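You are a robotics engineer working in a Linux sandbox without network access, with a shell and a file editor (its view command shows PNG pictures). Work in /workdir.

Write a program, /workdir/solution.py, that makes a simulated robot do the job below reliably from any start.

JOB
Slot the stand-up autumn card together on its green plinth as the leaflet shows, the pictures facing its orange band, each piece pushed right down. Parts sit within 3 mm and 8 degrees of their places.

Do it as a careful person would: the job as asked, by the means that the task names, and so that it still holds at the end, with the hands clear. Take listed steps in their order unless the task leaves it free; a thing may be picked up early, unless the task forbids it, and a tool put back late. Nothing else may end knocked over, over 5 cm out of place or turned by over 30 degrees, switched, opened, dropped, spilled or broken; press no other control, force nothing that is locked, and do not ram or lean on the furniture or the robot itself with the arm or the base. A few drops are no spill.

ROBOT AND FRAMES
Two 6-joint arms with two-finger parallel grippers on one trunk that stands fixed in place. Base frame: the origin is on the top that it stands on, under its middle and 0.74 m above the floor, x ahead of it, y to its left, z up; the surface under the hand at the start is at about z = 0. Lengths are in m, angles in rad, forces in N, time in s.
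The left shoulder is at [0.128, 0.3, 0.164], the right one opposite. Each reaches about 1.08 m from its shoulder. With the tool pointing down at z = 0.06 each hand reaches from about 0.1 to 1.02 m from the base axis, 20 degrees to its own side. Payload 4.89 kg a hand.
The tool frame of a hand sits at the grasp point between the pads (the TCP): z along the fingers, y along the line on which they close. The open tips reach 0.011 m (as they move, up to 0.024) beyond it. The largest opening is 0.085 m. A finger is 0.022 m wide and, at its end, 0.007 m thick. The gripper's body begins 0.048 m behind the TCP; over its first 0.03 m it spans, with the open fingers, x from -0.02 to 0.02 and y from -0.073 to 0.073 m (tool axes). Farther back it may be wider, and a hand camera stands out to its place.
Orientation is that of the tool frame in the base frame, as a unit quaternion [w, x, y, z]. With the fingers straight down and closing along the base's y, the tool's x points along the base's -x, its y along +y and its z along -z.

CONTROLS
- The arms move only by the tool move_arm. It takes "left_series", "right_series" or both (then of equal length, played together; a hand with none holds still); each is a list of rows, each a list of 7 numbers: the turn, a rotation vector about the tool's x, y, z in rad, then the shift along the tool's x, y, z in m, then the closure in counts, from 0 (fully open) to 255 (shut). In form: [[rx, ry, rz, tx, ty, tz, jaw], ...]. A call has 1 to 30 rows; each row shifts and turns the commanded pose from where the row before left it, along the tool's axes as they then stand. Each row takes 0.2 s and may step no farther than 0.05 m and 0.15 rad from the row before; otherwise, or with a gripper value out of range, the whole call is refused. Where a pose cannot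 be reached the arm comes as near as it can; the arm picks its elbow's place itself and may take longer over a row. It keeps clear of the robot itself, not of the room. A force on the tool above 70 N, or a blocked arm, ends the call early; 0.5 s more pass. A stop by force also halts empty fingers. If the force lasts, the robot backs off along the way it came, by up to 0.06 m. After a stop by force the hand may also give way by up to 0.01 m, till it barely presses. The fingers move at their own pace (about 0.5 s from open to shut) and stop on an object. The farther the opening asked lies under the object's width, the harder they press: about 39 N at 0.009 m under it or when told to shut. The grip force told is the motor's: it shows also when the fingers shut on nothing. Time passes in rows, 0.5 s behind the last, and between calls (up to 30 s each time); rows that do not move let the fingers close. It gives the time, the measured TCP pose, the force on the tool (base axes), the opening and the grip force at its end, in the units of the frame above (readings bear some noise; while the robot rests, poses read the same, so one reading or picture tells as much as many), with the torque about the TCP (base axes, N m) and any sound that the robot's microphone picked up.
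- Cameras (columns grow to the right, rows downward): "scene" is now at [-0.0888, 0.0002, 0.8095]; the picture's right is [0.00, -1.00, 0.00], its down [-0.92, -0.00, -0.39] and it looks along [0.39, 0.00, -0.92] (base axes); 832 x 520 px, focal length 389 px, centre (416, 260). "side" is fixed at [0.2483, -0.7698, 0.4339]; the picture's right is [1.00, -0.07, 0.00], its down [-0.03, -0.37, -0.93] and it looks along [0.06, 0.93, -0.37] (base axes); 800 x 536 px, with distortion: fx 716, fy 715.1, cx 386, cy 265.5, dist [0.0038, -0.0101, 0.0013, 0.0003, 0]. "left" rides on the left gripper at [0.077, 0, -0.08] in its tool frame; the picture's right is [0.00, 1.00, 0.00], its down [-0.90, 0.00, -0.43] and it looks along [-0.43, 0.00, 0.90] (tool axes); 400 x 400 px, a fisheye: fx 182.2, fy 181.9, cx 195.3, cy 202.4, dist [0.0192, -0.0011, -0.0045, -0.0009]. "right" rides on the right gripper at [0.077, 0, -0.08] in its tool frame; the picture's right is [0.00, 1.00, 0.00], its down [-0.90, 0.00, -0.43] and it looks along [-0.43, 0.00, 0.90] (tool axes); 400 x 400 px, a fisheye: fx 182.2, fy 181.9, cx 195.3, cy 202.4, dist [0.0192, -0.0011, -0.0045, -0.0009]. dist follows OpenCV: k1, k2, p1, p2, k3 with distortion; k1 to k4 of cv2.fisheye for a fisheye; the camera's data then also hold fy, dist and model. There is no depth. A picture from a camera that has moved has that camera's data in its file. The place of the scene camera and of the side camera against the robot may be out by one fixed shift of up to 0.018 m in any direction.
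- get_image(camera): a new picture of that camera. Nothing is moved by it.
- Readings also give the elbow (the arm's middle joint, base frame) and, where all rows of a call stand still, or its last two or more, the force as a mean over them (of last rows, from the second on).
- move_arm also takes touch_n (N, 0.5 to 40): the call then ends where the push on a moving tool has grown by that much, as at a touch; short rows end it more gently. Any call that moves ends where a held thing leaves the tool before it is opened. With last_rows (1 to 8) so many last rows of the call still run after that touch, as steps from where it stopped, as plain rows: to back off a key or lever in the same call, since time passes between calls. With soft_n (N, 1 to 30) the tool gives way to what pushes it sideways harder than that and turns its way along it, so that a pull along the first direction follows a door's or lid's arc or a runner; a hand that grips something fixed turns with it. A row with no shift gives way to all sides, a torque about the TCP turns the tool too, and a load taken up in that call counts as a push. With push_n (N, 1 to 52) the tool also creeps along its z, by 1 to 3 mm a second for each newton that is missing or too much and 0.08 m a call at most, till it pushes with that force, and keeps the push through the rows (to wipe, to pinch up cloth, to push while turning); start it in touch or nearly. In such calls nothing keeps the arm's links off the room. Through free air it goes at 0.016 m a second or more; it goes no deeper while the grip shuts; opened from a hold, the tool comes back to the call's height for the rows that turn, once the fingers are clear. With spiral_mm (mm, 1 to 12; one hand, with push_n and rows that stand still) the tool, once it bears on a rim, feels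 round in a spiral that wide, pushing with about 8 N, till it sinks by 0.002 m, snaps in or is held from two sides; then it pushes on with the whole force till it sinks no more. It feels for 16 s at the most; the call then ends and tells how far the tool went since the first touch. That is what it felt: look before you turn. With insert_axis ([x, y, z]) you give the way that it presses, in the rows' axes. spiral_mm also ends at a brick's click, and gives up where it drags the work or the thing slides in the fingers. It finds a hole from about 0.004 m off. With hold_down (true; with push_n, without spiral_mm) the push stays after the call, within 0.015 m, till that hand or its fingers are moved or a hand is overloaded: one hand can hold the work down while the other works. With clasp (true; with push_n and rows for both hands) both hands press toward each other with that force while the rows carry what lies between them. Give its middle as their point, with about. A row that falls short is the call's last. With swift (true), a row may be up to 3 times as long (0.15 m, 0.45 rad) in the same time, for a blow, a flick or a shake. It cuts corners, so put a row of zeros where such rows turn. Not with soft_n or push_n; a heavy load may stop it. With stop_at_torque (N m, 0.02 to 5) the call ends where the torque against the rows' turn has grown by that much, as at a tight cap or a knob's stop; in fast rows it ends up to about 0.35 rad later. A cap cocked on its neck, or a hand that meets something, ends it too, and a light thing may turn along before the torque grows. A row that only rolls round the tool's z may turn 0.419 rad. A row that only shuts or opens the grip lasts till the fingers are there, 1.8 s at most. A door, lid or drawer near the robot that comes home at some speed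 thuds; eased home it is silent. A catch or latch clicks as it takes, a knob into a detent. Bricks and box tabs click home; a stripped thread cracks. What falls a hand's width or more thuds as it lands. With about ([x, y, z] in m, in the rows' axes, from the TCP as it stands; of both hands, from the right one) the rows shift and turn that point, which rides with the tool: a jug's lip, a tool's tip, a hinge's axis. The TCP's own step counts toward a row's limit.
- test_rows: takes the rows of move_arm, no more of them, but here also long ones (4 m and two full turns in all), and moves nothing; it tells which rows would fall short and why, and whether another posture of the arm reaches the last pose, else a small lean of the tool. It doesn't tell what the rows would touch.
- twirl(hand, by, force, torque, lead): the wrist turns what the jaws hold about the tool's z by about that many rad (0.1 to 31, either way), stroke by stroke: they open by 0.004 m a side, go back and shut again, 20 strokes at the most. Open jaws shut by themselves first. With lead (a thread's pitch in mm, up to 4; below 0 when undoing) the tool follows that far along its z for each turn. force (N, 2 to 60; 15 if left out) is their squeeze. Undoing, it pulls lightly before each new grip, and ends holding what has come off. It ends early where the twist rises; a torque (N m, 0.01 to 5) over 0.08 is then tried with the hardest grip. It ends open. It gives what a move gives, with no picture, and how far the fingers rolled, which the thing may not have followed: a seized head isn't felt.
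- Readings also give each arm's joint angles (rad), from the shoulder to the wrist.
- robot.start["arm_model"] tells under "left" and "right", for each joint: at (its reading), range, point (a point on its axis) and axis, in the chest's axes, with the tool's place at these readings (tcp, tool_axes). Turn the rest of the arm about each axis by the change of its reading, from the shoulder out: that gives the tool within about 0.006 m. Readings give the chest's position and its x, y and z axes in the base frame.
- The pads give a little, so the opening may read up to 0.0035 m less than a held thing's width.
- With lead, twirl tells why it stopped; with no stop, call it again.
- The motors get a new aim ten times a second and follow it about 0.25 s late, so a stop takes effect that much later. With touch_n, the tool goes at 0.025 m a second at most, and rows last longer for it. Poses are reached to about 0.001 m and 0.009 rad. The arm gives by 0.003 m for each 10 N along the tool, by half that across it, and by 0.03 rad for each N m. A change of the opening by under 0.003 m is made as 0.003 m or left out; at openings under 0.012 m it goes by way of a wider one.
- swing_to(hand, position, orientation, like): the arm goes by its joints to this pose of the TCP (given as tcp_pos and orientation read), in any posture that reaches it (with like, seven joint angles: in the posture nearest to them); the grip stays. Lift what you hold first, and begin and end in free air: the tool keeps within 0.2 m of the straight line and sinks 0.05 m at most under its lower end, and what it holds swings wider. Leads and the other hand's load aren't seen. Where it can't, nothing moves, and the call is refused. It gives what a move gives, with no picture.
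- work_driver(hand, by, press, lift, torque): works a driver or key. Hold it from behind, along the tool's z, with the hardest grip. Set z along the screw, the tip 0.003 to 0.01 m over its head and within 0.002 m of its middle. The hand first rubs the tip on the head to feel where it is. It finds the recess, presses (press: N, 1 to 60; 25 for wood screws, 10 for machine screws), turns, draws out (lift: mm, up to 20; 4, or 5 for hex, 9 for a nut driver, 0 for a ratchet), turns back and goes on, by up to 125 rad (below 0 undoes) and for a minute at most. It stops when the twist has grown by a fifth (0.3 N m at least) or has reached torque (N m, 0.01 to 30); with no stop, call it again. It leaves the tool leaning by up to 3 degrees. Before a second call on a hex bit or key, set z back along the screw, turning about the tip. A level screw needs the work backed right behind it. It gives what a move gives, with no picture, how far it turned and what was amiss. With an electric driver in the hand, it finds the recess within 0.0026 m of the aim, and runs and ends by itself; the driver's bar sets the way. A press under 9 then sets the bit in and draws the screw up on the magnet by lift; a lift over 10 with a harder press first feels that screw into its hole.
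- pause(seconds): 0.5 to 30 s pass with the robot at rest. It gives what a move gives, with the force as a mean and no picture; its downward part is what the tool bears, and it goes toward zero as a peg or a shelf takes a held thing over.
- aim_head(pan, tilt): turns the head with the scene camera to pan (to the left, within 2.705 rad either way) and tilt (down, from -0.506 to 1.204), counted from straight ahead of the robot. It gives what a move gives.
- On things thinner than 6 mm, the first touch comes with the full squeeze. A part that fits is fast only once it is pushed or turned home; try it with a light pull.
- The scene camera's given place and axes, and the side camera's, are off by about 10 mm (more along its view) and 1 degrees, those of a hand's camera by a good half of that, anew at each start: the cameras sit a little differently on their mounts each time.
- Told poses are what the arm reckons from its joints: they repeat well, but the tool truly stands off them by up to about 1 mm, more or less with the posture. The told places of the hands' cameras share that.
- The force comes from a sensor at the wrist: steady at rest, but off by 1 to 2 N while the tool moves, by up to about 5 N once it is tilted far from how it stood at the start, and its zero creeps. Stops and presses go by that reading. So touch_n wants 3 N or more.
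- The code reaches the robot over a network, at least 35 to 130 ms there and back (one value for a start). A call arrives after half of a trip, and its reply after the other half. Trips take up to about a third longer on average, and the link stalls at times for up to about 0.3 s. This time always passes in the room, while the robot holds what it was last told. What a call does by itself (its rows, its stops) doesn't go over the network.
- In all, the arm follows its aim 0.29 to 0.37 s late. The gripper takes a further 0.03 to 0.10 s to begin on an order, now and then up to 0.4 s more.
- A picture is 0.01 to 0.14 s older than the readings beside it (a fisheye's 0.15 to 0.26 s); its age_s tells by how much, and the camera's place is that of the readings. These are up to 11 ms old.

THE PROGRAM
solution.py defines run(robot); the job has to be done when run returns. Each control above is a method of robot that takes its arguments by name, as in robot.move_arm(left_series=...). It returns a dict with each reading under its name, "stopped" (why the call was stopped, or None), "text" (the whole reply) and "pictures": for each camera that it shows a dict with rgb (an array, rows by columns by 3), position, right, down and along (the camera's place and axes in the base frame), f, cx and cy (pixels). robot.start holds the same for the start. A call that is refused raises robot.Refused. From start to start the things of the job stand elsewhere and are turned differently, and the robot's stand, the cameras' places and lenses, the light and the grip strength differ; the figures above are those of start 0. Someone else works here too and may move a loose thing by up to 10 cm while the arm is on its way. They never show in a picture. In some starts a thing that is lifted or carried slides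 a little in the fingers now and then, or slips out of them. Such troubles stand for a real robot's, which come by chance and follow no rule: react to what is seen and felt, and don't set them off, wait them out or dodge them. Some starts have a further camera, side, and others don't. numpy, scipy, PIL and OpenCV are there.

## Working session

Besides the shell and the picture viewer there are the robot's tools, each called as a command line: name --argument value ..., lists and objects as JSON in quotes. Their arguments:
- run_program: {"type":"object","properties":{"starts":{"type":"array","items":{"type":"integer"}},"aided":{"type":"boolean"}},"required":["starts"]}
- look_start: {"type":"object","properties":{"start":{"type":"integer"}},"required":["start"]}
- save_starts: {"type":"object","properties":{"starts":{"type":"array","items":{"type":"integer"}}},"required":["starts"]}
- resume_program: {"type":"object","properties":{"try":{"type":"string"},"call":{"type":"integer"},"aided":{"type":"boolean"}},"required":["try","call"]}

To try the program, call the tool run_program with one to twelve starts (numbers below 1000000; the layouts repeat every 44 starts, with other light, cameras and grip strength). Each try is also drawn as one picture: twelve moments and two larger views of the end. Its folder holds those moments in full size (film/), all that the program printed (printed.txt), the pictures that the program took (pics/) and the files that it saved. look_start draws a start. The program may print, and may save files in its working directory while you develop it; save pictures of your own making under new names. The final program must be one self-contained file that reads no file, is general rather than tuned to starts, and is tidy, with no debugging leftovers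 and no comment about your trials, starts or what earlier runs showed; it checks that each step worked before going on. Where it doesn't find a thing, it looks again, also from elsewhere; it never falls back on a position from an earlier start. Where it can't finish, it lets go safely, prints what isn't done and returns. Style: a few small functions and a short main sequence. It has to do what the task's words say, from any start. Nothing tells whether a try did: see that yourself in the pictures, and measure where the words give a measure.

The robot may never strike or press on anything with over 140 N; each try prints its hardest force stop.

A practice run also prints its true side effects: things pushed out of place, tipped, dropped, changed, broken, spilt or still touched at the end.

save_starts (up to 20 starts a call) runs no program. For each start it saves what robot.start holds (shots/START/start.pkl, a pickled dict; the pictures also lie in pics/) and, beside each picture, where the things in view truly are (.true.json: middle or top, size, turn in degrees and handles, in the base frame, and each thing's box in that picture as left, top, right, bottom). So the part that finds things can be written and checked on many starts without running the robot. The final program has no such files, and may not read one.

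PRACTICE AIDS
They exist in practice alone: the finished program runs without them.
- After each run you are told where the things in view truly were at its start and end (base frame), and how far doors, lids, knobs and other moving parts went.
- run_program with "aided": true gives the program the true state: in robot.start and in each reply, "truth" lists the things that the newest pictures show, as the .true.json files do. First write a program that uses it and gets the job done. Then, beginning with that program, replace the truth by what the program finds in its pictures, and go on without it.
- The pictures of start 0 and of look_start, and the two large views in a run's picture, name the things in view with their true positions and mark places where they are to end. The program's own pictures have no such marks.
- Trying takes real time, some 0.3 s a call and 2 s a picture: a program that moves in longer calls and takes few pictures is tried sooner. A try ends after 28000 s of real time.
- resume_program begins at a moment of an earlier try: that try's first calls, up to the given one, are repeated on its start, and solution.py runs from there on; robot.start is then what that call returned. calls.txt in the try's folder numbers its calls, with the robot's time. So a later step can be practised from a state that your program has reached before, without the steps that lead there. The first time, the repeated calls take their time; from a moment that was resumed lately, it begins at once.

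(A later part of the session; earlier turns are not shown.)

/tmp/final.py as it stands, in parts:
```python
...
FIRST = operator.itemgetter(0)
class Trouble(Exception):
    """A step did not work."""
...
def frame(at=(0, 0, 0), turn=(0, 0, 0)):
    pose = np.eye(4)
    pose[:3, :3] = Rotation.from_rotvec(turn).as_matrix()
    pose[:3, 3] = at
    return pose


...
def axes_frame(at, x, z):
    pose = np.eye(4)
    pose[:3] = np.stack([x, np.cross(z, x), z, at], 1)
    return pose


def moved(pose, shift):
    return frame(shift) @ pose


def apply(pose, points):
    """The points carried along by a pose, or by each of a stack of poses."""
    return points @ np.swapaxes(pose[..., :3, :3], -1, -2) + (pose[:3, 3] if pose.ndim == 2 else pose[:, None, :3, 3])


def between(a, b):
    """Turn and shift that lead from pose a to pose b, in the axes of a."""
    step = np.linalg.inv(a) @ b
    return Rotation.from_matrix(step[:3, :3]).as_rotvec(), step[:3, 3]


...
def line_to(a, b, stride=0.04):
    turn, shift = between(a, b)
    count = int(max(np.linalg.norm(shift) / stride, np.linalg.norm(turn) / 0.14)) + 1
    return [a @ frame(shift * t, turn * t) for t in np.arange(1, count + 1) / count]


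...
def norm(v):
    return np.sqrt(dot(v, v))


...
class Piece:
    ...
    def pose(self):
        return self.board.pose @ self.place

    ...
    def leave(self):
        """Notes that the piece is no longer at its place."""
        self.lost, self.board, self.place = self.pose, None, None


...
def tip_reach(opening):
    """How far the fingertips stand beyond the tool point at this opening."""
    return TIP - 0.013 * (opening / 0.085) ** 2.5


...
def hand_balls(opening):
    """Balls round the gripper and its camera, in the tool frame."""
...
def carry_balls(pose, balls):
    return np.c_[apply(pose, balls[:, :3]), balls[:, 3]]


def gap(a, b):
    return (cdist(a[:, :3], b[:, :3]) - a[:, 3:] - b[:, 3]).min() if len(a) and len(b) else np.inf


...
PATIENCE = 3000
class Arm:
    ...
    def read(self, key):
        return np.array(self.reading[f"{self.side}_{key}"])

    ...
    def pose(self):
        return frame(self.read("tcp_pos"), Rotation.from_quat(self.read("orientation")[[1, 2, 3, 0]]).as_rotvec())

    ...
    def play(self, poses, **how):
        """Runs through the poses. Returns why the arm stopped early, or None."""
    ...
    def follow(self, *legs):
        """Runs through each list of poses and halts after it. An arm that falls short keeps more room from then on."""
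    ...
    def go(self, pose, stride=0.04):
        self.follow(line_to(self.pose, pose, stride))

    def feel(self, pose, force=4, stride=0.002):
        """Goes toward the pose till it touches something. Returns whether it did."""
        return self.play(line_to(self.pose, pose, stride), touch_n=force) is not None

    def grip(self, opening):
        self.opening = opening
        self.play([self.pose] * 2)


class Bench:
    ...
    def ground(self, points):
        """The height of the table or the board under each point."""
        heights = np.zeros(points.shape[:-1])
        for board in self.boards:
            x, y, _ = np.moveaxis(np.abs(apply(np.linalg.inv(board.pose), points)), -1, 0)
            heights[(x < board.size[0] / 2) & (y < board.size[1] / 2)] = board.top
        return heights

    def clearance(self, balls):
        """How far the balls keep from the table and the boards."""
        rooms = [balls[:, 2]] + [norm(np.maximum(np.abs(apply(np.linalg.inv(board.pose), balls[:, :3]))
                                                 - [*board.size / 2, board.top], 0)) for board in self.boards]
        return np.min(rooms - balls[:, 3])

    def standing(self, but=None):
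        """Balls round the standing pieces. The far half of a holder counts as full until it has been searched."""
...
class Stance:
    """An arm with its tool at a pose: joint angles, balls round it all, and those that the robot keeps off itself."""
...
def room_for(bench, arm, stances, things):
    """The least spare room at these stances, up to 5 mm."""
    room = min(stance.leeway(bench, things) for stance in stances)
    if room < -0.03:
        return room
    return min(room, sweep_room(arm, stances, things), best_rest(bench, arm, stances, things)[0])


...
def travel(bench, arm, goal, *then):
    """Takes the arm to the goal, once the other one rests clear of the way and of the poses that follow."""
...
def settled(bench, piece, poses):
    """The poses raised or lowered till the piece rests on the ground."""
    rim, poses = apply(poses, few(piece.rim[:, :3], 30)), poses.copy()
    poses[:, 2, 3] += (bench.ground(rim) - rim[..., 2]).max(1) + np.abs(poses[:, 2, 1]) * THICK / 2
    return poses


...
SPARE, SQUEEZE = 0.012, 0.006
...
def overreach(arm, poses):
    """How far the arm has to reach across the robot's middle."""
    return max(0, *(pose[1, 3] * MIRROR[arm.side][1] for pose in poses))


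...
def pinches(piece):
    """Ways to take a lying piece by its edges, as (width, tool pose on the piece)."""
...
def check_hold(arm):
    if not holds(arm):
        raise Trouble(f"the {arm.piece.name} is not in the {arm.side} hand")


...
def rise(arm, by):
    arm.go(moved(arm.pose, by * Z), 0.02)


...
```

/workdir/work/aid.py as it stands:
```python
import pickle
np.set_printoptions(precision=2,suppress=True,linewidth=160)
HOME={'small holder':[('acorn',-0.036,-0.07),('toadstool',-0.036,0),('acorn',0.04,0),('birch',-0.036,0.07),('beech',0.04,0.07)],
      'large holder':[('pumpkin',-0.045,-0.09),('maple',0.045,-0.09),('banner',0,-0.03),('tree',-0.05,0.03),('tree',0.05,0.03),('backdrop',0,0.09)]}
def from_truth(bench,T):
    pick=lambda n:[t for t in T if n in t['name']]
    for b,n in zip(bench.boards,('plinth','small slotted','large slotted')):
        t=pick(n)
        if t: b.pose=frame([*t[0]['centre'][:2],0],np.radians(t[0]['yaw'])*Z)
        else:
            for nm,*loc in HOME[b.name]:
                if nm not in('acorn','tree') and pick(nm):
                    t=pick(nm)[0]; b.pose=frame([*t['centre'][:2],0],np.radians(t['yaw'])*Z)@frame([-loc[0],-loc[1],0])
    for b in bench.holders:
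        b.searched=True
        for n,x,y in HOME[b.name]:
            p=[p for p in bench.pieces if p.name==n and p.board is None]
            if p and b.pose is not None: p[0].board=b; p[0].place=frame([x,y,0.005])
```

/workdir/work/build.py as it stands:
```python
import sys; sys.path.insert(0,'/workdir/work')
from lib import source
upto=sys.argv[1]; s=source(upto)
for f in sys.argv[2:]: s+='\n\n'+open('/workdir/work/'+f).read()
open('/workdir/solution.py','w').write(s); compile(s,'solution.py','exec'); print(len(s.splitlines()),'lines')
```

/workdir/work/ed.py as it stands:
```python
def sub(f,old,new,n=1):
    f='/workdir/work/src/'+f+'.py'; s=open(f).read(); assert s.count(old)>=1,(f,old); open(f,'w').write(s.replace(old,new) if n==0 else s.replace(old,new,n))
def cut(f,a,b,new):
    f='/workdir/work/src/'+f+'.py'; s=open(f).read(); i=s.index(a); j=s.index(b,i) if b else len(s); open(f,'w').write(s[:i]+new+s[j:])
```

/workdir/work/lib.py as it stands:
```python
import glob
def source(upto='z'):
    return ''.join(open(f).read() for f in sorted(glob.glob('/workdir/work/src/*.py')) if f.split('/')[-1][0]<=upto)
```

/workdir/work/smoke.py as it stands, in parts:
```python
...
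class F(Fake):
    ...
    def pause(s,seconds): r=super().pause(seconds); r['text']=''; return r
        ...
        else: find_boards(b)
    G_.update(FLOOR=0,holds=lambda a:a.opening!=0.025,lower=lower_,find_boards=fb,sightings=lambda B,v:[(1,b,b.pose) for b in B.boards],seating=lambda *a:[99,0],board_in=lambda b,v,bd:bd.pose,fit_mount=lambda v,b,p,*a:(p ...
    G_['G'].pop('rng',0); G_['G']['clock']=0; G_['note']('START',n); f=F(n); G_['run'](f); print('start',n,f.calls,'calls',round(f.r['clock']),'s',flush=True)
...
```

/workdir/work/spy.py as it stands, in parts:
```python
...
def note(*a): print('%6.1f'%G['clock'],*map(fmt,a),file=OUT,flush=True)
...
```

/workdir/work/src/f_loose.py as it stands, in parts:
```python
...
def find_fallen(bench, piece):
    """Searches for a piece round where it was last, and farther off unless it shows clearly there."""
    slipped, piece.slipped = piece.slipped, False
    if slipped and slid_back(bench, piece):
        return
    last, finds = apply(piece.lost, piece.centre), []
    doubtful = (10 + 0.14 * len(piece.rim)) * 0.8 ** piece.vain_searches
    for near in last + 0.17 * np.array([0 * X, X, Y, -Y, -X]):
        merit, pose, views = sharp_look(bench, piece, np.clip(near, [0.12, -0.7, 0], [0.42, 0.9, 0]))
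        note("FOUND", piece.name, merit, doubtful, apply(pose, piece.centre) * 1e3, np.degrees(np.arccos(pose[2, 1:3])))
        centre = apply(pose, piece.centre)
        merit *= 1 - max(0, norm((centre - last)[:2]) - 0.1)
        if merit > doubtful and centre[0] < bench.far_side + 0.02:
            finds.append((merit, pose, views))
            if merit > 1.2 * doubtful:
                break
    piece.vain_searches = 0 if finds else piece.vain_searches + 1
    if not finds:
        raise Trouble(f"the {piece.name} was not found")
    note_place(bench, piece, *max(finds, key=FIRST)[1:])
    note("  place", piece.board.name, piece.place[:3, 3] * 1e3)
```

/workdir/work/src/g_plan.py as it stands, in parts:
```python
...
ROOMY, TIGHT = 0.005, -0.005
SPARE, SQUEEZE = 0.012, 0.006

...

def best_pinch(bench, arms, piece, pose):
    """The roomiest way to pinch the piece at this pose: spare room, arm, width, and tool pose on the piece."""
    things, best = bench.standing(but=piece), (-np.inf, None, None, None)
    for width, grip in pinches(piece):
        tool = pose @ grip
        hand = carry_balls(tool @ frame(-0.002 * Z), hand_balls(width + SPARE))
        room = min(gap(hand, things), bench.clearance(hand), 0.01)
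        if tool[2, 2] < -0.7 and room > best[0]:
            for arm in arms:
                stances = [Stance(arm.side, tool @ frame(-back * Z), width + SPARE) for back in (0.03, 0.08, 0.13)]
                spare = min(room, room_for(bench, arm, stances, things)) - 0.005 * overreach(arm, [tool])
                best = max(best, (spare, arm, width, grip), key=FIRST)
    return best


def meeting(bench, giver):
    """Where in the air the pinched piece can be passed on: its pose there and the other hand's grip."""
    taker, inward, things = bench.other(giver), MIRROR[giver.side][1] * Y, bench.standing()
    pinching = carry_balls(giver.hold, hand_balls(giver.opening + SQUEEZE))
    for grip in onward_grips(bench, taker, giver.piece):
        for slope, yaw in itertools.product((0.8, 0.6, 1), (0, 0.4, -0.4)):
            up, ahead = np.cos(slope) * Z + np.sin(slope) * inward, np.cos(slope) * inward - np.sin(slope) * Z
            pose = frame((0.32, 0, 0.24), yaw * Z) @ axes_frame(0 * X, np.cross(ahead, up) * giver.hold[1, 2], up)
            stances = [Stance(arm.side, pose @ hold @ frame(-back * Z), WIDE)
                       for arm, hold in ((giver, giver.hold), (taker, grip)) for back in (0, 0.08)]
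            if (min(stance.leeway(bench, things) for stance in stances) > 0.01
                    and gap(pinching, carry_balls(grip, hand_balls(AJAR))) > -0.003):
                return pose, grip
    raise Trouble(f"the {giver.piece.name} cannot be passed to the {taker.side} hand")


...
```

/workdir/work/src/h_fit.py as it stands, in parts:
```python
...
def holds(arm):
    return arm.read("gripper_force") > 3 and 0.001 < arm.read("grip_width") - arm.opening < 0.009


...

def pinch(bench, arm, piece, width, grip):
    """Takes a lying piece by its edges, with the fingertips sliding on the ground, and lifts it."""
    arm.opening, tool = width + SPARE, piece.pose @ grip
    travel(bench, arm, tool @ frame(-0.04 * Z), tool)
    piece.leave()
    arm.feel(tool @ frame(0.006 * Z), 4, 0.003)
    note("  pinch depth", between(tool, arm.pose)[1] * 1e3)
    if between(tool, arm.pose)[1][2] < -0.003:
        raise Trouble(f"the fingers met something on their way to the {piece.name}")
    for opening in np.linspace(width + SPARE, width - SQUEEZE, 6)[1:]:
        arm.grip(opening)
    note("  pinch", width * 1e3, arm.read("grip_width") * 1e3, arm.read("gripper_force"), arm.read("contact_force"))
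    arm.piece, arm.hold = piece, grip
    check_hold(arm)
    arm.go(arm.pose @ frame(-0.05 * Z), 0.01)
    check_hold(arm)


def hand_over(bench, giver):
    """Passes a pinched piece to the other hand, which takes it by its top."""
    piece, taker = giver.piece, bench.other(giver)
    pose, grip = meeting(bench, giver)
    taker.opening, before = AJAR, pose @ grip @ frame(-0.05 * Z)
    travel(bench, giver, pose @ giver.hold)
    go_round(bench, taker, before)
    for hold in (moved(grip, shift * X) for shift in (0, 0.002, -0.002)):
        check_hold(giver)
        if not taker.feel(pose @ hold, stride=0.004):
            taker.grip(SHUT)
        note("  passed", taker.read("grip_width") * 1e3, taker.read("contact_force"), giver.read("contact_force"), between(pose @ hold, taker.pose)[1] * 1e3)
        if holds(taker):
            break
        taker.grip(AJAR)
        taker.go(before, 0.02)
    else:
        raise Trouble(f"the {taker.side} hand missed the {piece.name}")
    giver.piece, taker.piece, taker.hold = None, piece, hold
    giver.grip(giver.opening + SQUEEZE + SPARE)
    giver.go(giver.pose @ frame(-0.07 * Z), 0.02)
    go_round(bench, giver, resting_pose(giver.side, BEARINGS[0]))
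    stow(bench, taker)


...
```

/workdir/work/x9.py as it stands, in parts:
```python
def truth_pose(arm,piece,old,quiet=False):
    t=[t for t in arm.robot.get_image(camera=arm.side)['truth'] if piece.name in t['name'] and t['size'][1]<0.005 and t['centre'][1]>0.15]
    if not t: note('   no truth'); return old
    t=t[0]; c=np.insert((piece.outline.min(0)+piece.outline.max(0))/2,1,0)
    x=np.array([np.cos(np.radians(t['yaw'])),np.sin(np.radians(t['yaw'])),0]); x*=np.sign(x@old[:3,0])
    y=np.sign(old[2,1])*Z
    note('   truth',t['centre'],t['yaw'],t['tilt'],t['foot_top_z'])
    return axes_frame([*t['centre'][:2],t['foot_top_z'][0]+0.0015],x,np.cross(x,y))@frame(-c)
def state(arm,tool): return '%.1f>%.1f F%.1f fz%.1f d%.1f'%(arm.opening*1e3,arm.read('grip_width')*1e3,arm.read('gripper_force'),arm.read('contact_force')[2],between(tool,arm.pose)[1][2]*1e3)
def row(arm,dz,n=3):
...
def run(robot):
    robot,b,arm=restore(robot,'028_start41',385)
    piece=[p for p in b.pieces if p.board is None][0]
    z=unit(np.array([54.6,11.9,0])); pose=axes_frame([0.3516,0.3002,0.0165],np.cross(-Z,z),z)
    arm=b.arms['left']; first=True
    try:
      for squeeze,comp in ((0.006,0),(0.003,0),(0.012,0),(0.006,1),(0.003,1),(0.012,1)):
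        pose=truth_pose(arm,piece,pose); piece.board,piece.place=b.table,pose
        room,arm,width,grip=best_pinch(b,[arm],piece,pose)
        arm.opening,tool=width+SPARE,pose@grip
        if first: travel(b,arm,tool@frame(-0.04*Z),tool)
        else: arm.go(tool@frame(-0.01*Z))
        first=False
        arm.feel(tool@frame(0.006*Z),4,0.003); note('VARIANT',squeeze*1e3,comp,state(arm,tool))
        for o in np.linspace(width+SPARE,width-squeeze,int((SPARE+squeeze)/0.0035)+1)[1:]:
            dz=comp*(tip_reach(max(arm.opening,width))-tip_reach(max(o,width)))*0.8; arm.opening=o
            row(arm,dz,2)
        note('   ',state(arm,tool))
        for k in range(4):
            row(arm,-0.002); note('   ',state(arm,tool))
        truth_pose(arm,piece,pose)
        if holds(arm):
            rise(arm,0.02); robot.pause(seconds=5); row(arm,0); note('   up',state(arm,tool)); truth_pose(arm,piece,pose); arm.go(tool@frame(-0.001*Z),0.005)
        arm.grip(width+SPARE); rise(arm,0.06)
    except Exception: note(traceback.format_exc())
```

resume_program --try "028_start41" --call 385 --aided true

```text
start 41: the program ran to its end; ended at 790 s after 97 calls; force stops 0; side effects: none; picture: runs/029_start41/film.png
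truly, at the start (base frame, m): green slotted plinth middle [0.265, -0.036, 0.007], turned -50.0 degrees; yellow birch leaf cut-out middle [0.367, -0.247, 0.046], turned -90.0 degrees; red maple leaf cut-out middle [0.218, 0.214, 0.044], turned -90.0 degrees; green beech leaf cut-out middle [0.366, -0.323, 0.047], turned -90.0 degrees; acorn cut-out middle [0.227, -0.246, 0.029], turned -90.0 degrees; acorn cut-out middle [0.296, -0.323, 0.029], turned -90.0 degrees; pumpkin cut-out middle [0.218, 0.304, 0.031], turned -90.0 degrees; toadstool cut-out middle [0.297, -0.247, 0.031], turned -90.0 degrees; woodgrain backdrop middle [0.398, 0.26, 0.053], turned -90.0 degrees; tree panel middle [0.34, 0.315, 0.063], turned -90.0 degrees; tree panel middle [0.34, 0.215, 0.063], turned -90.0 degrees; greeting banner middle [0.278, 0.259, 0.02], turned -90.0 degrees; leaflet middle [0.556, 0.041, 0.133], turned -96.0 degrees; small slotted holder middle [0.297, -0.283, 0.008], turned -90.0 degrees; blue birch mask middle [0.446, -0.418, 0.016], turned -65.0 degrees; large slotted holder middle [0.308, 0.259, 0.008], turned -90.0 degrees
truly, at the end (base frame, m): green slotted plinth middle [0.266, -0.038, 0.007], turned -50.0 degrees; yellow birch leaf cut-out middle [0.222, -0.004, 0.045], turned -50.0 degrees; red maple leaf cut-out middle [0.259, -0.045, 0.043], turned -50.0 degrees; green beech leaf cut-out middle [0.294, -0.086, 0.046], turned -50.0 degrees; acorn cut-out middle [0.276, -0.123, 0.028], turned -50.0 degrees; acorn cut-out middle [0.184, -0.013, 0.028], turned -51.0 degrees; pumpkin cut-out middle [0.213, -0.048, 0.03], turned -50.0 degrees; toadstool cut-out middle [0.247, -0.088, 0.03], turned -50.0 degrees; woodgrain backdrop middle [0.299, -0.011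, 0.052], turned -50.0 degrees; tree panel middle [0.406, 0.318, 0.017], turned -83.0 degrees; tree panel middle [0.244, 0.046, 0.072], turned 40.0 degrees; greeting banner middle [0.278, 0.259, 0.02], turned -90.0 degrees; large slotted holder middle [0.308, 0.259, 0.008], turned -90.0 degrees; leaflet middle [0.556, 0.041, 0.133], turned -96.0 degrees; blue large acorn mask middle [0.388, -0.438, 0.016], turned -105.0 degrees; blue birch mask middle [0.446, -0.418, 0.016], turned -65.0 degrees
```

```bash
cd /workdir/runs; grep -v -E "OFF|MOVED" 029*/notes.txt | cut -c8-90
```

```text
   truth [0.409, 0.312, 0.017] -84.00 90 [0.015, 0.018]
VARIANT 6.00 0 73.0>72.8 F0.1 fz0.8 d2.9
    55.0>60.9 F18.9 fz9.7 d-0.4
    55.0>60.9 F18.7 fz6.7 d-0.4
    55.0>60.9 F18.0 fz0.0 d-0.5
    55.0>54.5 F1.2 fz5.7 d-4.4
    55.0>53.9 F0.2 fz0.9 d-4.7
   truth [0.409, 0.312, 0.017] -84.00 91 [0.015, 0.019]
   truth [0.409, 0.312, 0.017] -84.00 90 [0.015, 0.018]
VARIANT 3.00 0 73.0>73.1 F0.0 fz0.8 d3.0
    58.0>60.9 F10.1 fz8.4 d-0.4
    58.0>60.9 F10.4 fz5.5 d-0.4
    58.0>60.9 F9.3 fz-0.3 d-0.5
    58.0>57.7 F2.0 fz3.7 d-3.7
STOP 413 stopped in row 3 (left hand): the held thing left the tool; the commanded 
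    58.0>57.1 F0.1 fz-1.0 d-4.6
   truth [0.408, 0.312, 0.017] -84.00 90 [0.015, 0.018]
   truth [0.408, 0.312, 0.017] -84.00 90 [0.015, 0.018]
VARIANT 12.00 0 73.0>73.1 F0.5 fz0.9 d3.2
    49.0>60.9 F27.5 fz12.0 d-0.4
    49.0>60.9 F27.5 fz6.1 d-0.4
    49.0>60.9 F27.0 fz0.0 d-0.5
    49.0>60.9 F26.0 fz-0.7 d-2.4
    49.0>60.9 F26.3 fz-0.7 d-4.6
   truth [0.408, 0.312, 0.02] -84.00 90 [0.018, 0.021]
   truth [0.408, 0.312, 0.017] -84.00 90 [0.015, 0.018]
VARIANT 6.00 1 73.0>73.7 F0.3 fz0.9 d3.2
    55.0>60.9 F15.6 fz3.3 d-0.4
    55.0>60.9 F14.9 fz0.2 d-1.4
    55.0>60.9 F15.4 fz-0.6 d-3.2
    55.0>60.9 F15.0 fz-0.6 d-5.4
    55.0>60.9 F15.7 fz-1.0 d-7.0
   truth [0.407, 0.312, 0.022] -84.00 90 [0.021, 0.024]
STOP 448 stopped in row 1 (left hand): the held thing left the tool; the commanded 
   up 55.0>54.8 F0.1 fz-0.6 d-27.1
   truth [0.406, 0.318, 0.017] -83.00 90 [0.015, 0.018]
   truth [0.406, 0.318, 0.017] -83.00 90 [0.015, 0.018]
VARIANT 3.00 1 73.0>73.7 F0.5 fz0.6 d3.2
    58.0>60.9 F8.7 fz4.7 d-0.3
    58.0>58.0 F1.8 fz5.5 d-3.3
    58.0>58.0 F0.8 fz0.8 d-4.0
STOP 462 stopped in row 3 (left hand): the held thing left the tool; the commanded 
    58.0>57.7 F0.0 fz-0.6 d-4.9
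    58.0>57.7 F0.0 fz-0.5 d-7.0
   truth [0.406, 0.318, 0.017] -83.00 90 [0.015, 0.018]
   truth [0.406, 0.318, 0.017] -83.00 90 [0.015, 0.018]
VARIANT 12.00 1 73.0>73.7 F0.2 fz0.8 d3.2
    49.0>60.9 F28.1 fz3.3 d-0.6
    49.0>60.9 F26.8 fz-0.8 d-1.5
    49.0>60.9 F27.1 fz-0.9 d-3.4
    49.0>60.9 F27.3 fz-0.6 d-5.2
    49.0>60.9 F27.1 fz-0.4 d-7.5
   truth [0.406, 0.318, 0.023] -83.00 90 [0.021, 0.024]
```

```bash
cd /workdir/work; python - <<'E'
s=open('x9.py').read()
s=s.replace("((0.006,0),(0.003,0),(0.012,0),(0.006,1),(0.003,1),(0.012,1))","((0.012,1),(0.022,1),(0.012,0),(0.022,0),(0.009,1),(0.035,1))")
i=s.index("        for k in range(4):"); j=s.index("        arm.grip(width+SPARE)")
s=s[:i]+'''        row(arm,-0.005); row(arm,-0.005); note('   ',state(arm,tool))
        H=lambda: arm.read('gripper_force')>3
        if H(): arm.play(line_to(arm.pose,moved(arm.pose,0.02*Z),0.005)); note('   up',state(arm,tool))
        if H(): truth_pose(arm,piece,pose); arm.reading=robot.pause(seconds=20); note('   20s',state(arm,tool)); truth_pose(arm,piece,pose)
        if H():
            p=arm.pose
            for k in range(2): arm.play(line_to(arm.pose,moved(p,0.04*Z),0.04)); arm.play(line_to(arm.pose,p,0.04))
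            note('   shaken',state(arm,tool)); truth_pose(arm,piece,pose)
        if H(): arm.play(line_to(arm.pose,tool@frame(-0.001*Z),0.005))
'''+s[j:]
open('x9.py','w').write(s)
E
python build.py z spy.py x9.py
```

```text
1859 lines
```

resume_program --try "028_start41" --call 385 --aided true

```text
start 41: the program ran to its end; ended at 891 s after 126 calls; force stops 0; side effects: none; picture: runs/030_start41/film.png
truly, at the start (base frame, m): green slotted plinth middle [0.265, -0.036, 0.007], turned -50.0 degrees; yellow birch leaf cut-out middle [0.367, -0.247, 0.046], turned -90.0 degrees; red maple leaf cut-out middle [0.218, 0.214, 0.044], turned -90.0 degrees; green beech leaf cut-out middle [0.366, -0.323, 0.047], turned -90.0 degrees; acorn cut-out middle [0.227, -0.246, 0.029], turned -90.0 degrees; acorn cut-out middle [0.296, -0.323, 0.029], turned -90.0 degrees; pumpkin cut-out middle [0.218, 0.304, 0.031], turned -90.0 degrees; toadstool cut-out middle [0.297, -0.247, 0.031], turned -90.0 degrees; woodgrain backdrop middle [0.398, 0.26, 0.053], turned -90.0 degrees; tree panel middle [0.34, 0.315, 0.063], turned -90.0 degrees; tree panel middle [0.34, 0.215, 0.063], turned -90.0 degrees; greeting banner middle [0.278, 0.259, 0.02], turned -90.0 degrees; leaflet middle [0.556, 0.041, 0.133], turned -96.0 degrees; small slotted holder middle [0.297, -0.283, 0.008], turned -90.0 degrees; blue birch mask middle [0.446, -0.418, 0.016], turned -65.0 degrees; large slotted holder middle [0.308, 0.259, 0.008], turned -90.0 degrees
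truly, at the end (base frame, m): green slotted plinth middle [0.266, -0.038, 0.007], turned -50.0 degrees; yellow birch leaf cut-out middle [0.222, -0.004, 0.045], turned -50.0 degrees; red maple leaf cut-out middle [0.259, -0.045, 0.043], turned -50.0 degrees; green beech leaf cut-out middle [0.294, -0.086, 0.046], turned -50.0 degrees; acorn cut-out middle [0.276, -0.123, 0.028], turned -50.0 degrees; acorn cut-out middle [0.184, -0.013, 0.028], turned -51.0 degrees; pumpkin cut-out middle [0.213, -0.048, 0.03], turned -50.0 degrees; toadstool cut-out middle [0.247, -0.088, 0.03], turned -50.0 degrees; woodgrain backdrop middle [0.299, -0.011, 0.052], turned -50.0 degrees; tree panel middle [0.402, 0.335, 0.017], turned -83.0 degrees; tree panel middle [0.244, 0.046, 0.072], turned 40.0 degrees; greeting banner middle [0.278, 0.259, 0.02], turned -90.0 degrees; large slotted holder middle [0.308, 0.259, 0.008], turned -90.0 degrees; leaflet middle [0.556, 0.041, 0.133], turned -96.0 degrees; blue large acorn mask middle [0.388, -0.438, 0.016], turned -105.0 degrees; blue birch mask middle [0.446, -0.418, 0.016], turned -65.0 degrees
```

```bash
cd /workdir/runs; grep -v -E "OFF|MOVED" 030*/notes.txt | cut -c8-90
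```

```text
   truth [0.409, 0.312, 0.017] -84.00 90 [0.015, 0.018]
VARIANT 12.00 1 73.0>72.8 F0.1 fz0.9 d3.0
    49.0>60.9 F28.1 fz3.2 d-0.5
    49.0>60.9 F27.6 fz-0.4 d-10.0
   up 49.0>60.9 F27.0 fz-0.5 d-29.4
   truth [0.408, 0.312, 0.045] -84.00 90 [0.043, 0.047]
   20s 49.0>60.9 F27.2 fz-0.4 d-29.5
   truth [0.408, 0.312, 0.045] -84.00 90 [0.043, 0.047]
   shaken 49.0>60.9 F26.7 fz-0.2 d-30.0
   truth [0.408, 0.312, 0.045] -84.00 90 [0.043, 0.047]
   truth [0.41, 0.312, 0.017] -84.00 90 [0.015, 0.018]
VARIANT 22.00 1 73.0>73.7 F0.1 fz0.9 d3.2
    39.0>60.9 F28.5 fz2.7 d-0.5
    39.0>60.9 F26.9 fz-1.2 d-8.8
   up 39.0>60.9 F27.4 fz-0.7 d-29.5
   truth [0.409, 0.312, 0.045] -84.00 90 [0.043, 0.046]
   20s 39.0>39.7 F0.0 fz-0.8 d-29.5
   truth [0.407, 0.322, 0.017] -83.00 90 [0.015, 0.018]
   truth [0.407, 0.322, 0.017] -83.00 90 [0.015, 0.018]
VARIANT 12.00 0 73.0>73.7 F0.5 fz0.8 d3.0
    49.0>60.9 F27.8 fz12.3 d-0.7
    49.0>60.9 F27.6 fz-0.6 d-7.3
   up 49.0>60.9 F27.5 fz-0.7 d-27.2
   truth [0.406, 0.322, 0.042] -83.00 90 [0.041, 0.044]
   20s 49.0>60.9 F26.6 fz-0.5 d-27.1
   truth [0.406, 0.322, 0.042] -83.00 90 [0.041, 0.044]
   shaken 49.0>60.9 F27.0 fz0.0 d-27.7
   truth [0.406, 0.322, 0.043] -83.00 90 [0.041, 0.044]
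   truth [0.406, 0.322, 0.017] -83.00 90 [0.015, 0.018]
VARIANT 22.00 0 73.0>73.7 F0.1 fz1.1 d3.2
STOP 459 stopped in row 2 (left hand): the held thing left the tool; the commanded 
    39.0>60.9 F27.9 fz3.0 d-0.5
STOP 467 stopped in row 3 (left hand): the held thing left the tool; the commanded 
    39.0>39.1 F0.1 fz-0.5 d-10.1
   truth [0.406, 0.32, 0.017] -85.00 90 [0.015, 0.018]
VARIANT 9.00 1 73.0>73.1 F0.5 fz1.0 d2.9
    52.0>60.9 F26.8 fz2.7 d-0.4
    52.0>60.9 F26.8 fz-0.9 d-9.4
STOP 480 stopped in row 5 (left hand): the held thing left the tool; the commanded 
   up 52.0>50.5 F0.0 fz-0.3 d-29.6
   truth [0.406, 0.319, 0.017] -85.00 90 [0.015, 0.018]
VARIANT 35.00 1 73.0>73.7 F0.1 fz0.7 d3.3
    26.0>60.9 F28.2 fz3.0 d-0.4
    26.0>60.9 F26.4 fz-0.6 d-9.2
   up 26.0>60.9 F27.0 fz-0.4 d-29.5
   truth [0.406, 0.319, 0.045] -85.00 90 [0.043, 0.046]
   20s 26.0>60.9 F26.9 fz-0.3 d-29.4
   truth [0.406, 0.319, 0.044] -85.00 90 [0.043, 0.046]
STOP 506 stopped in row 1 (left hand): the held thing left the tool; the commanded 
   shaken 26.0>26.1 F0.1 fz-0.1 d-29.4
   truth [0.402, 0.335, 0.017] -83.00 90 [0.015, 0.018]
```

```bash
cd /workdir/work; python - <<'E'
s=open('x9.py').read()
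s=s.replace("for squeeze,comp in ((0.012,1),(0.022,1),(0.012,0),(0.022,0),(0.009,1),(0.035,1))","for squeeze,comp,ang in ((0.011,1,0.5),(0.011,1,0.35),(0.011,1,0.5),(0.011,1,0.35),(0.011,1,0.6))")
i=s.index("        row(arm,-0.005); row"); j=s.index("        arm.grip(width+SPARE)")
s=s[:i]+'''        H=lambda: arm.read('gripper_force')>3
        base=arm.pose; tip=apply(base,np.array([0,0,tip_reach(width)])); axis=-pose[:3,0]*np.sign(np.cross(-pose[:3,0],-pose[:3,2])[2]*-1)
        def at(a,up): return frame(tip+up*Z,a*axis)@frame(-tip)@base
        arm.play([at(a,0.001+0.014*np.sin(a)+0.006*min(1,a/0.15)) for a in np.linspace(0,ang,12)[1:]]); note('   tipped',ang,state(arm,tool),arm.read('contact_force'))
        truth_pose(arm,piece,pose); p0=arm.pose
        if H(): arm.play(line_to(arm.pose,moved(arm.pose,0.02*Z),0.01)); note('   up',state(arm,tool))
        if H(): truth_pose(arm,piece,pose); arm.reading=robot.pause(seconds=25); note('   20s',state(arm,tool))
        if H():
            p=arm.pose
            for k in range(3): arm.play(line_to(arm.pose,moved(p,0.04*Z),0.04)); arm.play(line_to(arm.pose,p,0.04))
            note('   shaken',state(arm,tool)); truth_pose(arm,piece,pose)
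        if H(): arm.play(line_to(arm.pose,p0,0.005))
'''+s[j:]
s=s.replace("arm.grip(width+SPARE); rise(arm,0.06)","arm.grip(width+SPARE); arm.go(base@frame(-0.06*Z))")
open('x9.py','w').write(s)
E
python build.py z spy.py x9.py
```

```text
1862 lines
```

resume_program --try "028_start41" --call 385 --aided true

```text
start 41: the program ran to its end; ended at 894 s after 111 calls; force stops 0; side effects: none; picture: runs/031_start41/film.png
truly, at the start (base frame, m): green slotted plinth middle [0.265, -0.036, 0.007], turned -50.0 degrees; yellow birch leaf cut-out middle [0.367, -0.247, 0.046], turned -90.0 degrees; red maple leaf cut-out middle [0.218, 0.214, 0.044], turned -90.0 degrees; green beech leaf cut-out middle [0.366, -0.323, 0.047], turned -90.0 degrees; acorn cut-out middle [0.227, -0.246, 0.029], turned -90.0 degrees; acorn cut-out middle [0.296, -0.323, 0.029], turned -90.0 degrees; pumpkin cut-out middle [0.218, 0.304, 0.031], turned -90.0 degrees; toadstool cut-out middle [0.297, -0.247, 0.031], turned -90.0 degrees; woodgrain backdrop middle [0.398, 0.26, 0.053], turned -90.0 degrees; tree panel middle [0.34, 0.315, 0.063], turned -90.0 degrees; tree panel middle [0.34, 0.215, 0.063], turned -90.0 degrees; greeting banner middle [0.278, 0.259, 0.02], turned -90.0 degrees; leaflet middle [0.556, 0.041, 0.133], turned -96.0 degrees; small slotted holder middle [0.297, -0.283, 0.008], turned -90.0 degrees; blue birch mask middle [0.446, -0.418, 0.016], turned -65.0 degrees; large slotted holder middle [0.308, 0.259, 0.008], turned -90.0 degrees
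truly, at the end (base frame, m): green slotted plinth middle [0.266, -0.038, 0.007], turned -50.0 degrees; yellow birch leaf cut-out middle [0.222, -0.004, 0.045], turned -50.0 degrees; red maple leaf cut-out middle [0.259, -0.045, 0.043], turned -50.0 degrees; green beech leaf cut-out middle [0.294, -0.086, 0.046], turned -50.0 degrees; acorn cut-out middle [0.276, -0.123, 0.028], turned -50.0 degrees; acorn cut-out middle [0.184, -0.013, 0.028], turned -51.0 degrees; pumpkin cut-out middle [0.213, -0.048, 0.03], turned -50.0 degrees; toadstool cut-out middle [0.247, -0.088, 0.03], turned -50.0 degrees; woodgrain backdrop middle [0.299, -0.011, 0.052], turned -50.0 degrees; tree panel middle [0.41, 0.306, 0.017], turned -84.0 degrees; tree panel middle [0.244, 0.046, 0.072], turned 40.0 degrees; greeting banner middle [0.278, 0.258, 0.02], turned -90.0 degrees; large slotted holder middle [0.308, 0.258, 0.008], turned -90.0 degrees; leaflet middle [0.556, 0.041, 0.133], turned -96.0 degrees; blue large acorn mask middle [0.388, -0.438, 0.016], turned -105.0 degrees; blue birch mask middle [0.446, -0.418, 0.016], turned -65.0 degrees
```

```bash
cd /workdir/runs; grep -v -E "OFF|MOVED" 031*/notes.txt | cut -c8-90
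```

```text
   truth [0.409, 0.312, 0.017] -84.00 90 [0.015, 0.018]
VARIANT 11.00 1 73.0>72.8 F0.4 fz1.2 d3.0
    50.0>60.9 F28.8 fz3.0 d-0.6
   tipped 0.50 50.0>60.9 F28.3 fz-0.7 d-11.1 [ 0.2 -0.6 -0.7]
   truth [0.408, 0.312, 0.026] -84.00 81 [0.015, 0.037]
   up 50.0>60.9 F28.6 fz-1.0 d-31.0
   truth [0.407, 0.312, 0.046] -84.00 81 [0.035, 0.057]
   20s 50.0>60.9 F28.2 fz-1.0 d-31.1
   shaken 50.0>60.9 F28.5 fz-0.3 d-31.4
   truth [0.407, 0.312, 0.046] -84.00 81 [0.035, 0.057]
   truth [0.41, 0.311, 0.017] -84.00 90 [0.015, 0.018]
VARIANT 11.00 1 73.0>73.1 F0.5 fz0.9 d3.2
    50.0>60.9 F29.1 fz2.5 d-0.3
   tipped 0.35 50.0>60.9 F28.8 fz2.1 d-10.7 [-0.6 -0.8  2.1]
   truth [0.408, 0.311, 0.026] -84.00 81 [0.015, 0.037]
   up 50.0>60.9 F28.4 fz-1.0 d-29.9
   truth [0.408, 0.311, 0.045] -84.00 81 [0.034, 0.056]
   20s 50.0>60.9 F27.4 fz-1.1 d-29.9
   shaken 50.0>60.9 F28.8 fz0.0 d-30.1
   truth [0.408, 0.31, 0.045] -84.00 81 [0.034, 0.056]
   truth [0.409, 0.311, 0.017] -84.00 90 [0.015, 0.018]
VARIANT 11.00 1 73.0>73.1 F0.1 fz0.7 d3.2
    50.0>60.9 F28.7 fz3.4 d-0.3
   tipped 0.50 50.0>60.9 F27.6 fz1.1 d-11.3 [ 1.6 -0.4  1.1]
   truth [0.409, 0.311, 0.026] -84.00 80 [0.015, 0.037]
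   up 50.0>60.9 F28.4 fz-1.1 d-30.9
   truth [0.409, 0.311, 0.046] -84.00 80 [0.035, 0.057]
   20s 50.0>60.9 F28.4 fz-1.2 d-31.0
   shaken 50.0>60.9 F28.7 fz-0.5 d-32.1
   truth [0.409, 0.31, 0.047] -84.00 80 [0.035, 0.058]
   truth [0.411, 0.311, 0.017] -84.00 90 [0.015, 0.018]
VARIANT 11.00 1 73.0>73.1 F0.1 fz1.6 d3.1
    50.0>60.9 F28.5 fz2.9 d-0.5
STOP 469 stopped in row 4 (left hand): the held thing left the tool; the commanded 
   tipped 0.35 50.0>50.5 F0.0 fz0.8 d-6.4 [ 0.5 -0.5  0.8]
   truth [0.41, 0.306, 0.017] -84.00 90 [0.015, 0.018]
   truth [0.41, 0.306, 0.017] -84.00 90 [0.015, 0.018]
VARIANT 11.00 1 73.0>73.1 F0.4 fz1.8 d3.0
    50.0>60.9 F28.2 fz2.7 d-0.1
   tipped 0.60 50.0>60.9 F28.3 fz1.2 d-11.2 [ 0.9 -0.4  1.2]
   truth [0.409, 0.306, 0.027] -84.00 80 [0.015, 0.038]
   up 50.0>60.9 F28.1 fz-0.8 d-30.5
   truth [0.409, 0.306, 0.046] -84.00 80 [0.034, 0.058]
   20s 50.0>60.9 F28.3 fz-0.7 d-31.1
   shaken 50.0>60.9 F28.5 fz-0.4 d-31.4
   truth [0.409, 0.306, 0.047] -84.00 80 [0.035, 0.058]
```

```bash
cd /workdir/work; cat > /tmp/e.py <<'E'
import sys; sys.path.insert(0,'/workdir/work')
from ed import *
sub('g_plan','SPARE, SQUEEZE = 0.012, 0.006','SPARE, SQUEEZE = 0.012, 0.011')
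cut('g_plan','def best_pinch','def meeting','''def hand_room(bench, tool, opening, things):
    """Spare room of a hand whose fingertips may touch the ground, up to 10 mm."""
    hand = carry_balls(tool @ frame(-0.002 * Z), hand_balls(opening))
    return min(gap(hand, things), bench.clearance(hand), 0.01)


def arm_room(bench, arm, tool, opening, things):
    """Spare room of the arm on its way to and from a pose at the ground."""
    stances = [Stance(arm.side, tool @ frame(-back * Z), opening) for back in (0.03, 0.08, 0.13)]
    return room_for(bench, arm, stances, things)


def best_pinch(bench, arms, piece, pose):
    """The roomiest way to pinch the piece at this pose: spare room, arm, width, and tool pose on the piece."""
    things, best = bench.standing(but=piece), (-np.inf, None, None, None)
    for width, grip in pinches(piece):
        tool = pose @ grip
        room = hand_room(bench, tool, width + SPARE, things)
        if tool[2, 2] < -0.7 and room > best[0]:
            for arm in arms:
                spare = min(room, arm_room(bench, arm, tool, width + SPARE, things)) - 0.005 * overreach(arm, [tool])
                best = max(best, (spare, arm, width, grip), key=FIRST)
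    return best


''')
sub('g_plan','''itertools.product((0.8, 0.6, 1), (0, 0.4, -0.4))''','''itertools.product((0.9, 0.7, 1.1), (0, 0.4, -0.4))''')
sub('g_plan','''            pose = frame((0.32, 0, 0.24), yaw * Z) @ axes_frame(0 * X, np.cross(ahead, up) * giver.hold[1, 2], up)
''','''            along = np.cross(ahead, up) * np.sign(giver.hold[1, 2])
            pose = frame((0.32, 0, 0.24), yaw * Z) @ axes_frame(0 * X, along, up)
''')
sub('h_fit','''0.001 < arm.read("grip_width") - arm.opening < 0.009''','''0.001 < arm.read("grip_width") - arm.opening < SQUEEZE + 0.005''')
cut('h_fit','def pinch(','def hand_over','''def wedge(bench, arm, width):
    """Rocks the hand toward the pinched piece's long end. That end bears on the ground, so the piece seats deeper."""
    piece, start, tip, things = arm.piece, arm.pose, tip_reach(width) * Z, bench.standing()
    axis = -Y * np.sign(apply(np.linalg.inv(arm.hold), piece.centre)[0])

    def rocked(angle, turn):
        return start @ frame(tip - (0.001 + 0.014 * np.sin(angle)) * Z, turn * axis) @ frame(-tip)

    for angle in (0.45, 0.3):
        end = rocked(angle, angle)
        if min(hand_room(bench, end, width, things), arm_room(bench, arm, end, width, things)) > -0.001:
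            poses = np.array([rocked(angle, turn) @ np.linalg.inv(arm.hold) for turn in np.linspace(0, angle, 30)])
            afloat = poses[:, 2, 3] - settled(bench, piece, poses)[:, 2, 3]
            arm.follow([rocked(turn, turn) for turn in np.linspace(0, angle, 12)[1:]])
            arm.hold = np.linalg.inv(poses[max(0, np.sum(afloat > 0) - 1)]) @ end
            break


def pinch(bench, arm, piece, width, grip):
    """Takes a lying piece by its edges, closing in small steps with the fingertips on the ground, and lifts it."""
    arm.opening, tool = width + SPARE, piece.pose @ grip
    travel(bench, arm, tool @ frame(-0.04 * Z), tool)
    piece.leave()
    grounded = arm.feel(tool @ frame(0.008 * Z), 4, 0.003)
    note("  pinch depth", between(tool, arm.pose)[1] * 1e3, grounded)
    if between(tool, arm.pose)[1][2] < -0.003:
        raise Trouble(f"the fingers met something on their way to the {piece.name}")
    for opening in np.linspace(width + SPARE, width - SQUEEZE, 7)[1:]:
        stretch = tip_reach(max(opening, width)) - tip_reach(max(arm.opening, width))
        arm.opening = opening
        arm.play([arm.pose @ frame(-0.8 * stretch * Z)] * 2)
    depth = between(tool, arm.pose)[1][2]
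    note("  pinch", width * 1e3, arm.read("grip_width") * 1e3, arm.read("gripper_force"), depth * 1e3, arm.read("contact_force"))
    arm.piece, arm.hold = piece, grip @ frame(depth * Z)
    check_hold(arm)
    if depth < 0.003:
        wedge(bench, arm, width)
    note("  wedged", np.degrees(norm(between(grip, arm.hold)[0])))
    arm.go(moved(arm.pose, -0.05 * tool[:3, 2]), 0.01)
    check_hold(arm)


''')
sub('h_fit','''    grounded = arm.feel(''','''    arm.feel(''')
sub('h_fit',''' * 1e3, grounded)''',''' * 1e3)''')
sub('f_loose','(10 + 0.14 * len(piece.rim))','(7 + 0.16 * len(piece.rim))')
E
python /tmp/e.py; sed -n 1,27p smoke.py | cut -c1-260; cat x6.py | head -30 | cut -c1-200
```

```text
# runs solution.py on the kinematic stand-in, with the seeing replaced by the truth
import sys,os; sys.path.insert(0,'/workdir/work')
from fake import *
os.makedirs(f'/tmp/sm{os.getpid()}'); os.chdir(f'/tmp/sm{os.getpid()}'); G_={}; from lib import source; exec(source('z')+''.join('\n'+open('/workdir/work/'+f).read() for f in ['spy.py','run2.py']+os.environ.get('EXTRA','').split()),G_); exec(open('/workdir/wor
globals().update({k:v for k,v in G_.items() if k[0]!='_'})
import random
class F(Fake):
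    def move_arm(s,**kw):
        b=G_['G']['bench']; r=super().move_arm(**kw); r['text']=''
        for h in('left','right'):
            if h+'_series' in kw:
                a=b.arms[h]; jaw=kw[h+'_series'][-1][6]; w=0.085*(1-jaw/255); shut=jaw==255 or min(abs(w-x) for x in(0.022,0.055))<0.0005 or (abs(w-0.024)<0.0005 and (a.piece or getattr(s,'last',None)==0.042))
                if not a.piece and abs(w-getattr(s,'w',0))>0.001: s.last=round(getattr(s,'w',0),3); s.w=w
                r[h+'_grip_width']=w+0.003*bool(shut); r[h+'_gripper_force']=30*bool(shut)
                if a.piece and 'touch_n' in kw:
                    a.reading=r; z=(a.pose@np.linalg.inv(a.hold))[2,3]; floor=G_['FLOOR']
                    if z<floor: r[h+'_tcp_pos'][2]+=floor-z; r['stopped']='as was asked'
                if not a.piece and jaw==255 and 'touch_n' in kw: r['stopped']='as was asked'; r[h+'_tcp_pos'][2]+=0.02
        return r
    def pause(s,seconds): r=super().pause(seconds); r['text']=''; return r
    def get_image(s,camera): return {**super().get_image(camera),'text':''}
def lower_(arm,goal,height=-0.006,force=6):
    G_['FLOOR']=goal[2,3]+(height+0.006 if force==4 else 0); return lower(arm,goal,height,force)
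def sharp(b,p,near):
    views_round(b,frame(near),(-.5,.5))
    if getattr(p,'dragged',0): P=laid_flat(p,p.lost,X); return 99,settled(b,p,P[None])[0],[]
    while True:
_take=take
def take(bench,arm,piece,grip):
    _take(bench,arm,piece,grip)
    if piece.name in FLAT and not hasattr(piece,'tried'):
        piece.tried=True
        rng=np.random.default_rng(len(LOG)); best=None
        for _ in range(600):
            x,y,yaw,s=rng.uniform(0.15,0.4),rng.uniform(-0.5,0.5),rng.uniform(0,6.28),rng.choice([-1,1])
            pose=frame((x,y,0.012),yaw*Z)@frame(turn=s*0.7*X)
            flat=frame((x,y,0.03),yaw*Z)@frame(turn=s*1.57*X)
            b=carry_balls(flat,piece.balls); b[:,2]=0.01
            c=min(np.min([norm(np.maximum(np.abs(apply(np.linalg.inv(bd.pose),b[:,:3]))-[*bd.size/2,1],0)) for bd in bench.boards]),0.03)
            if best and c<=best[0]: continue
            if all(is_free(bench,arm,moved(pose@arm.hold,u*Z)) for u in (0.02,0.1)): best=(c,pose)
        if best:
            travel(bench,arm,moved(best[1]@arm.hold,0.08*Z)); arm.go(best[1]@arm.hold); arm.grip(0.05)
            arm.go(arm.pose@frame(-0.06*Z))
            raise Trouble('test drop of the '+piece.name)
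FLAT=('acorn','pumpkin','toadstool','birch','maple','beech','tree','banner')
```

```bash
cd /workdir/work; python - <<'E'
s=open('smoke.py').read()
s=s.replace("                if not a.piece and jaw==255 and","                if not a.piece and w>0.03 and 'touch_n' in kw: r['stopped']='as was asked'; r[h+'_tcp_pos'][2]+=0.0065\n                if not a.piece and jaw==255 and")
s=s.replace("seating=lambda *a:[99,0]","seating=lambda *a:[99,0],slid_back=lambda *a:False,PATIENCE=5000")
open('smoke.py','w').write(s)
E
(EXTRA=x6.py timeout 560 python smoke.py 0 3 9 2>&1 | grep -v "test drop" | tail -8) & (EXTRA=x6.py timeout 560 python smoke.py 26 41 36 2>&1 | grep -v "test drop"| tail -8) ; wait; cat /tmp/sm*/notes.txt 2>/dev/null | grep -h wedged | awk '{print $3}' | sort -n | tr '\n' ' '; cat /tmp/smoke0.txt /tmp/smoke26.txt | grep -E "TROUB|END|Error|START" | cut -c1-120
```

```text
the acorn cannot be passed to the left hand
the acorn cannot be passed to the left hand
the acorn cannot be passed to the left hand
the acorn cannot be passed to the left hand
the acorn cannot be passed to the left hand
the acorn cannot be passed to the left hand
Not fitted: acorn, acorn, pumpkin, toadstool, birch, maple, beech, backdrop, tree, tree, banner.
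start 26 1860 calls 5031 s
   0.0 START 0
 393.4 END 276 11
   0.0 START 1
 426.0 END 295 11
   0.0 START 18
 419.1 END 277 11
   0.0 START 26
 412.1 END 292 11
   0.0 START 29
 409.9 END 281 11
   0.0 START 36
 397.2 END 276 11
```

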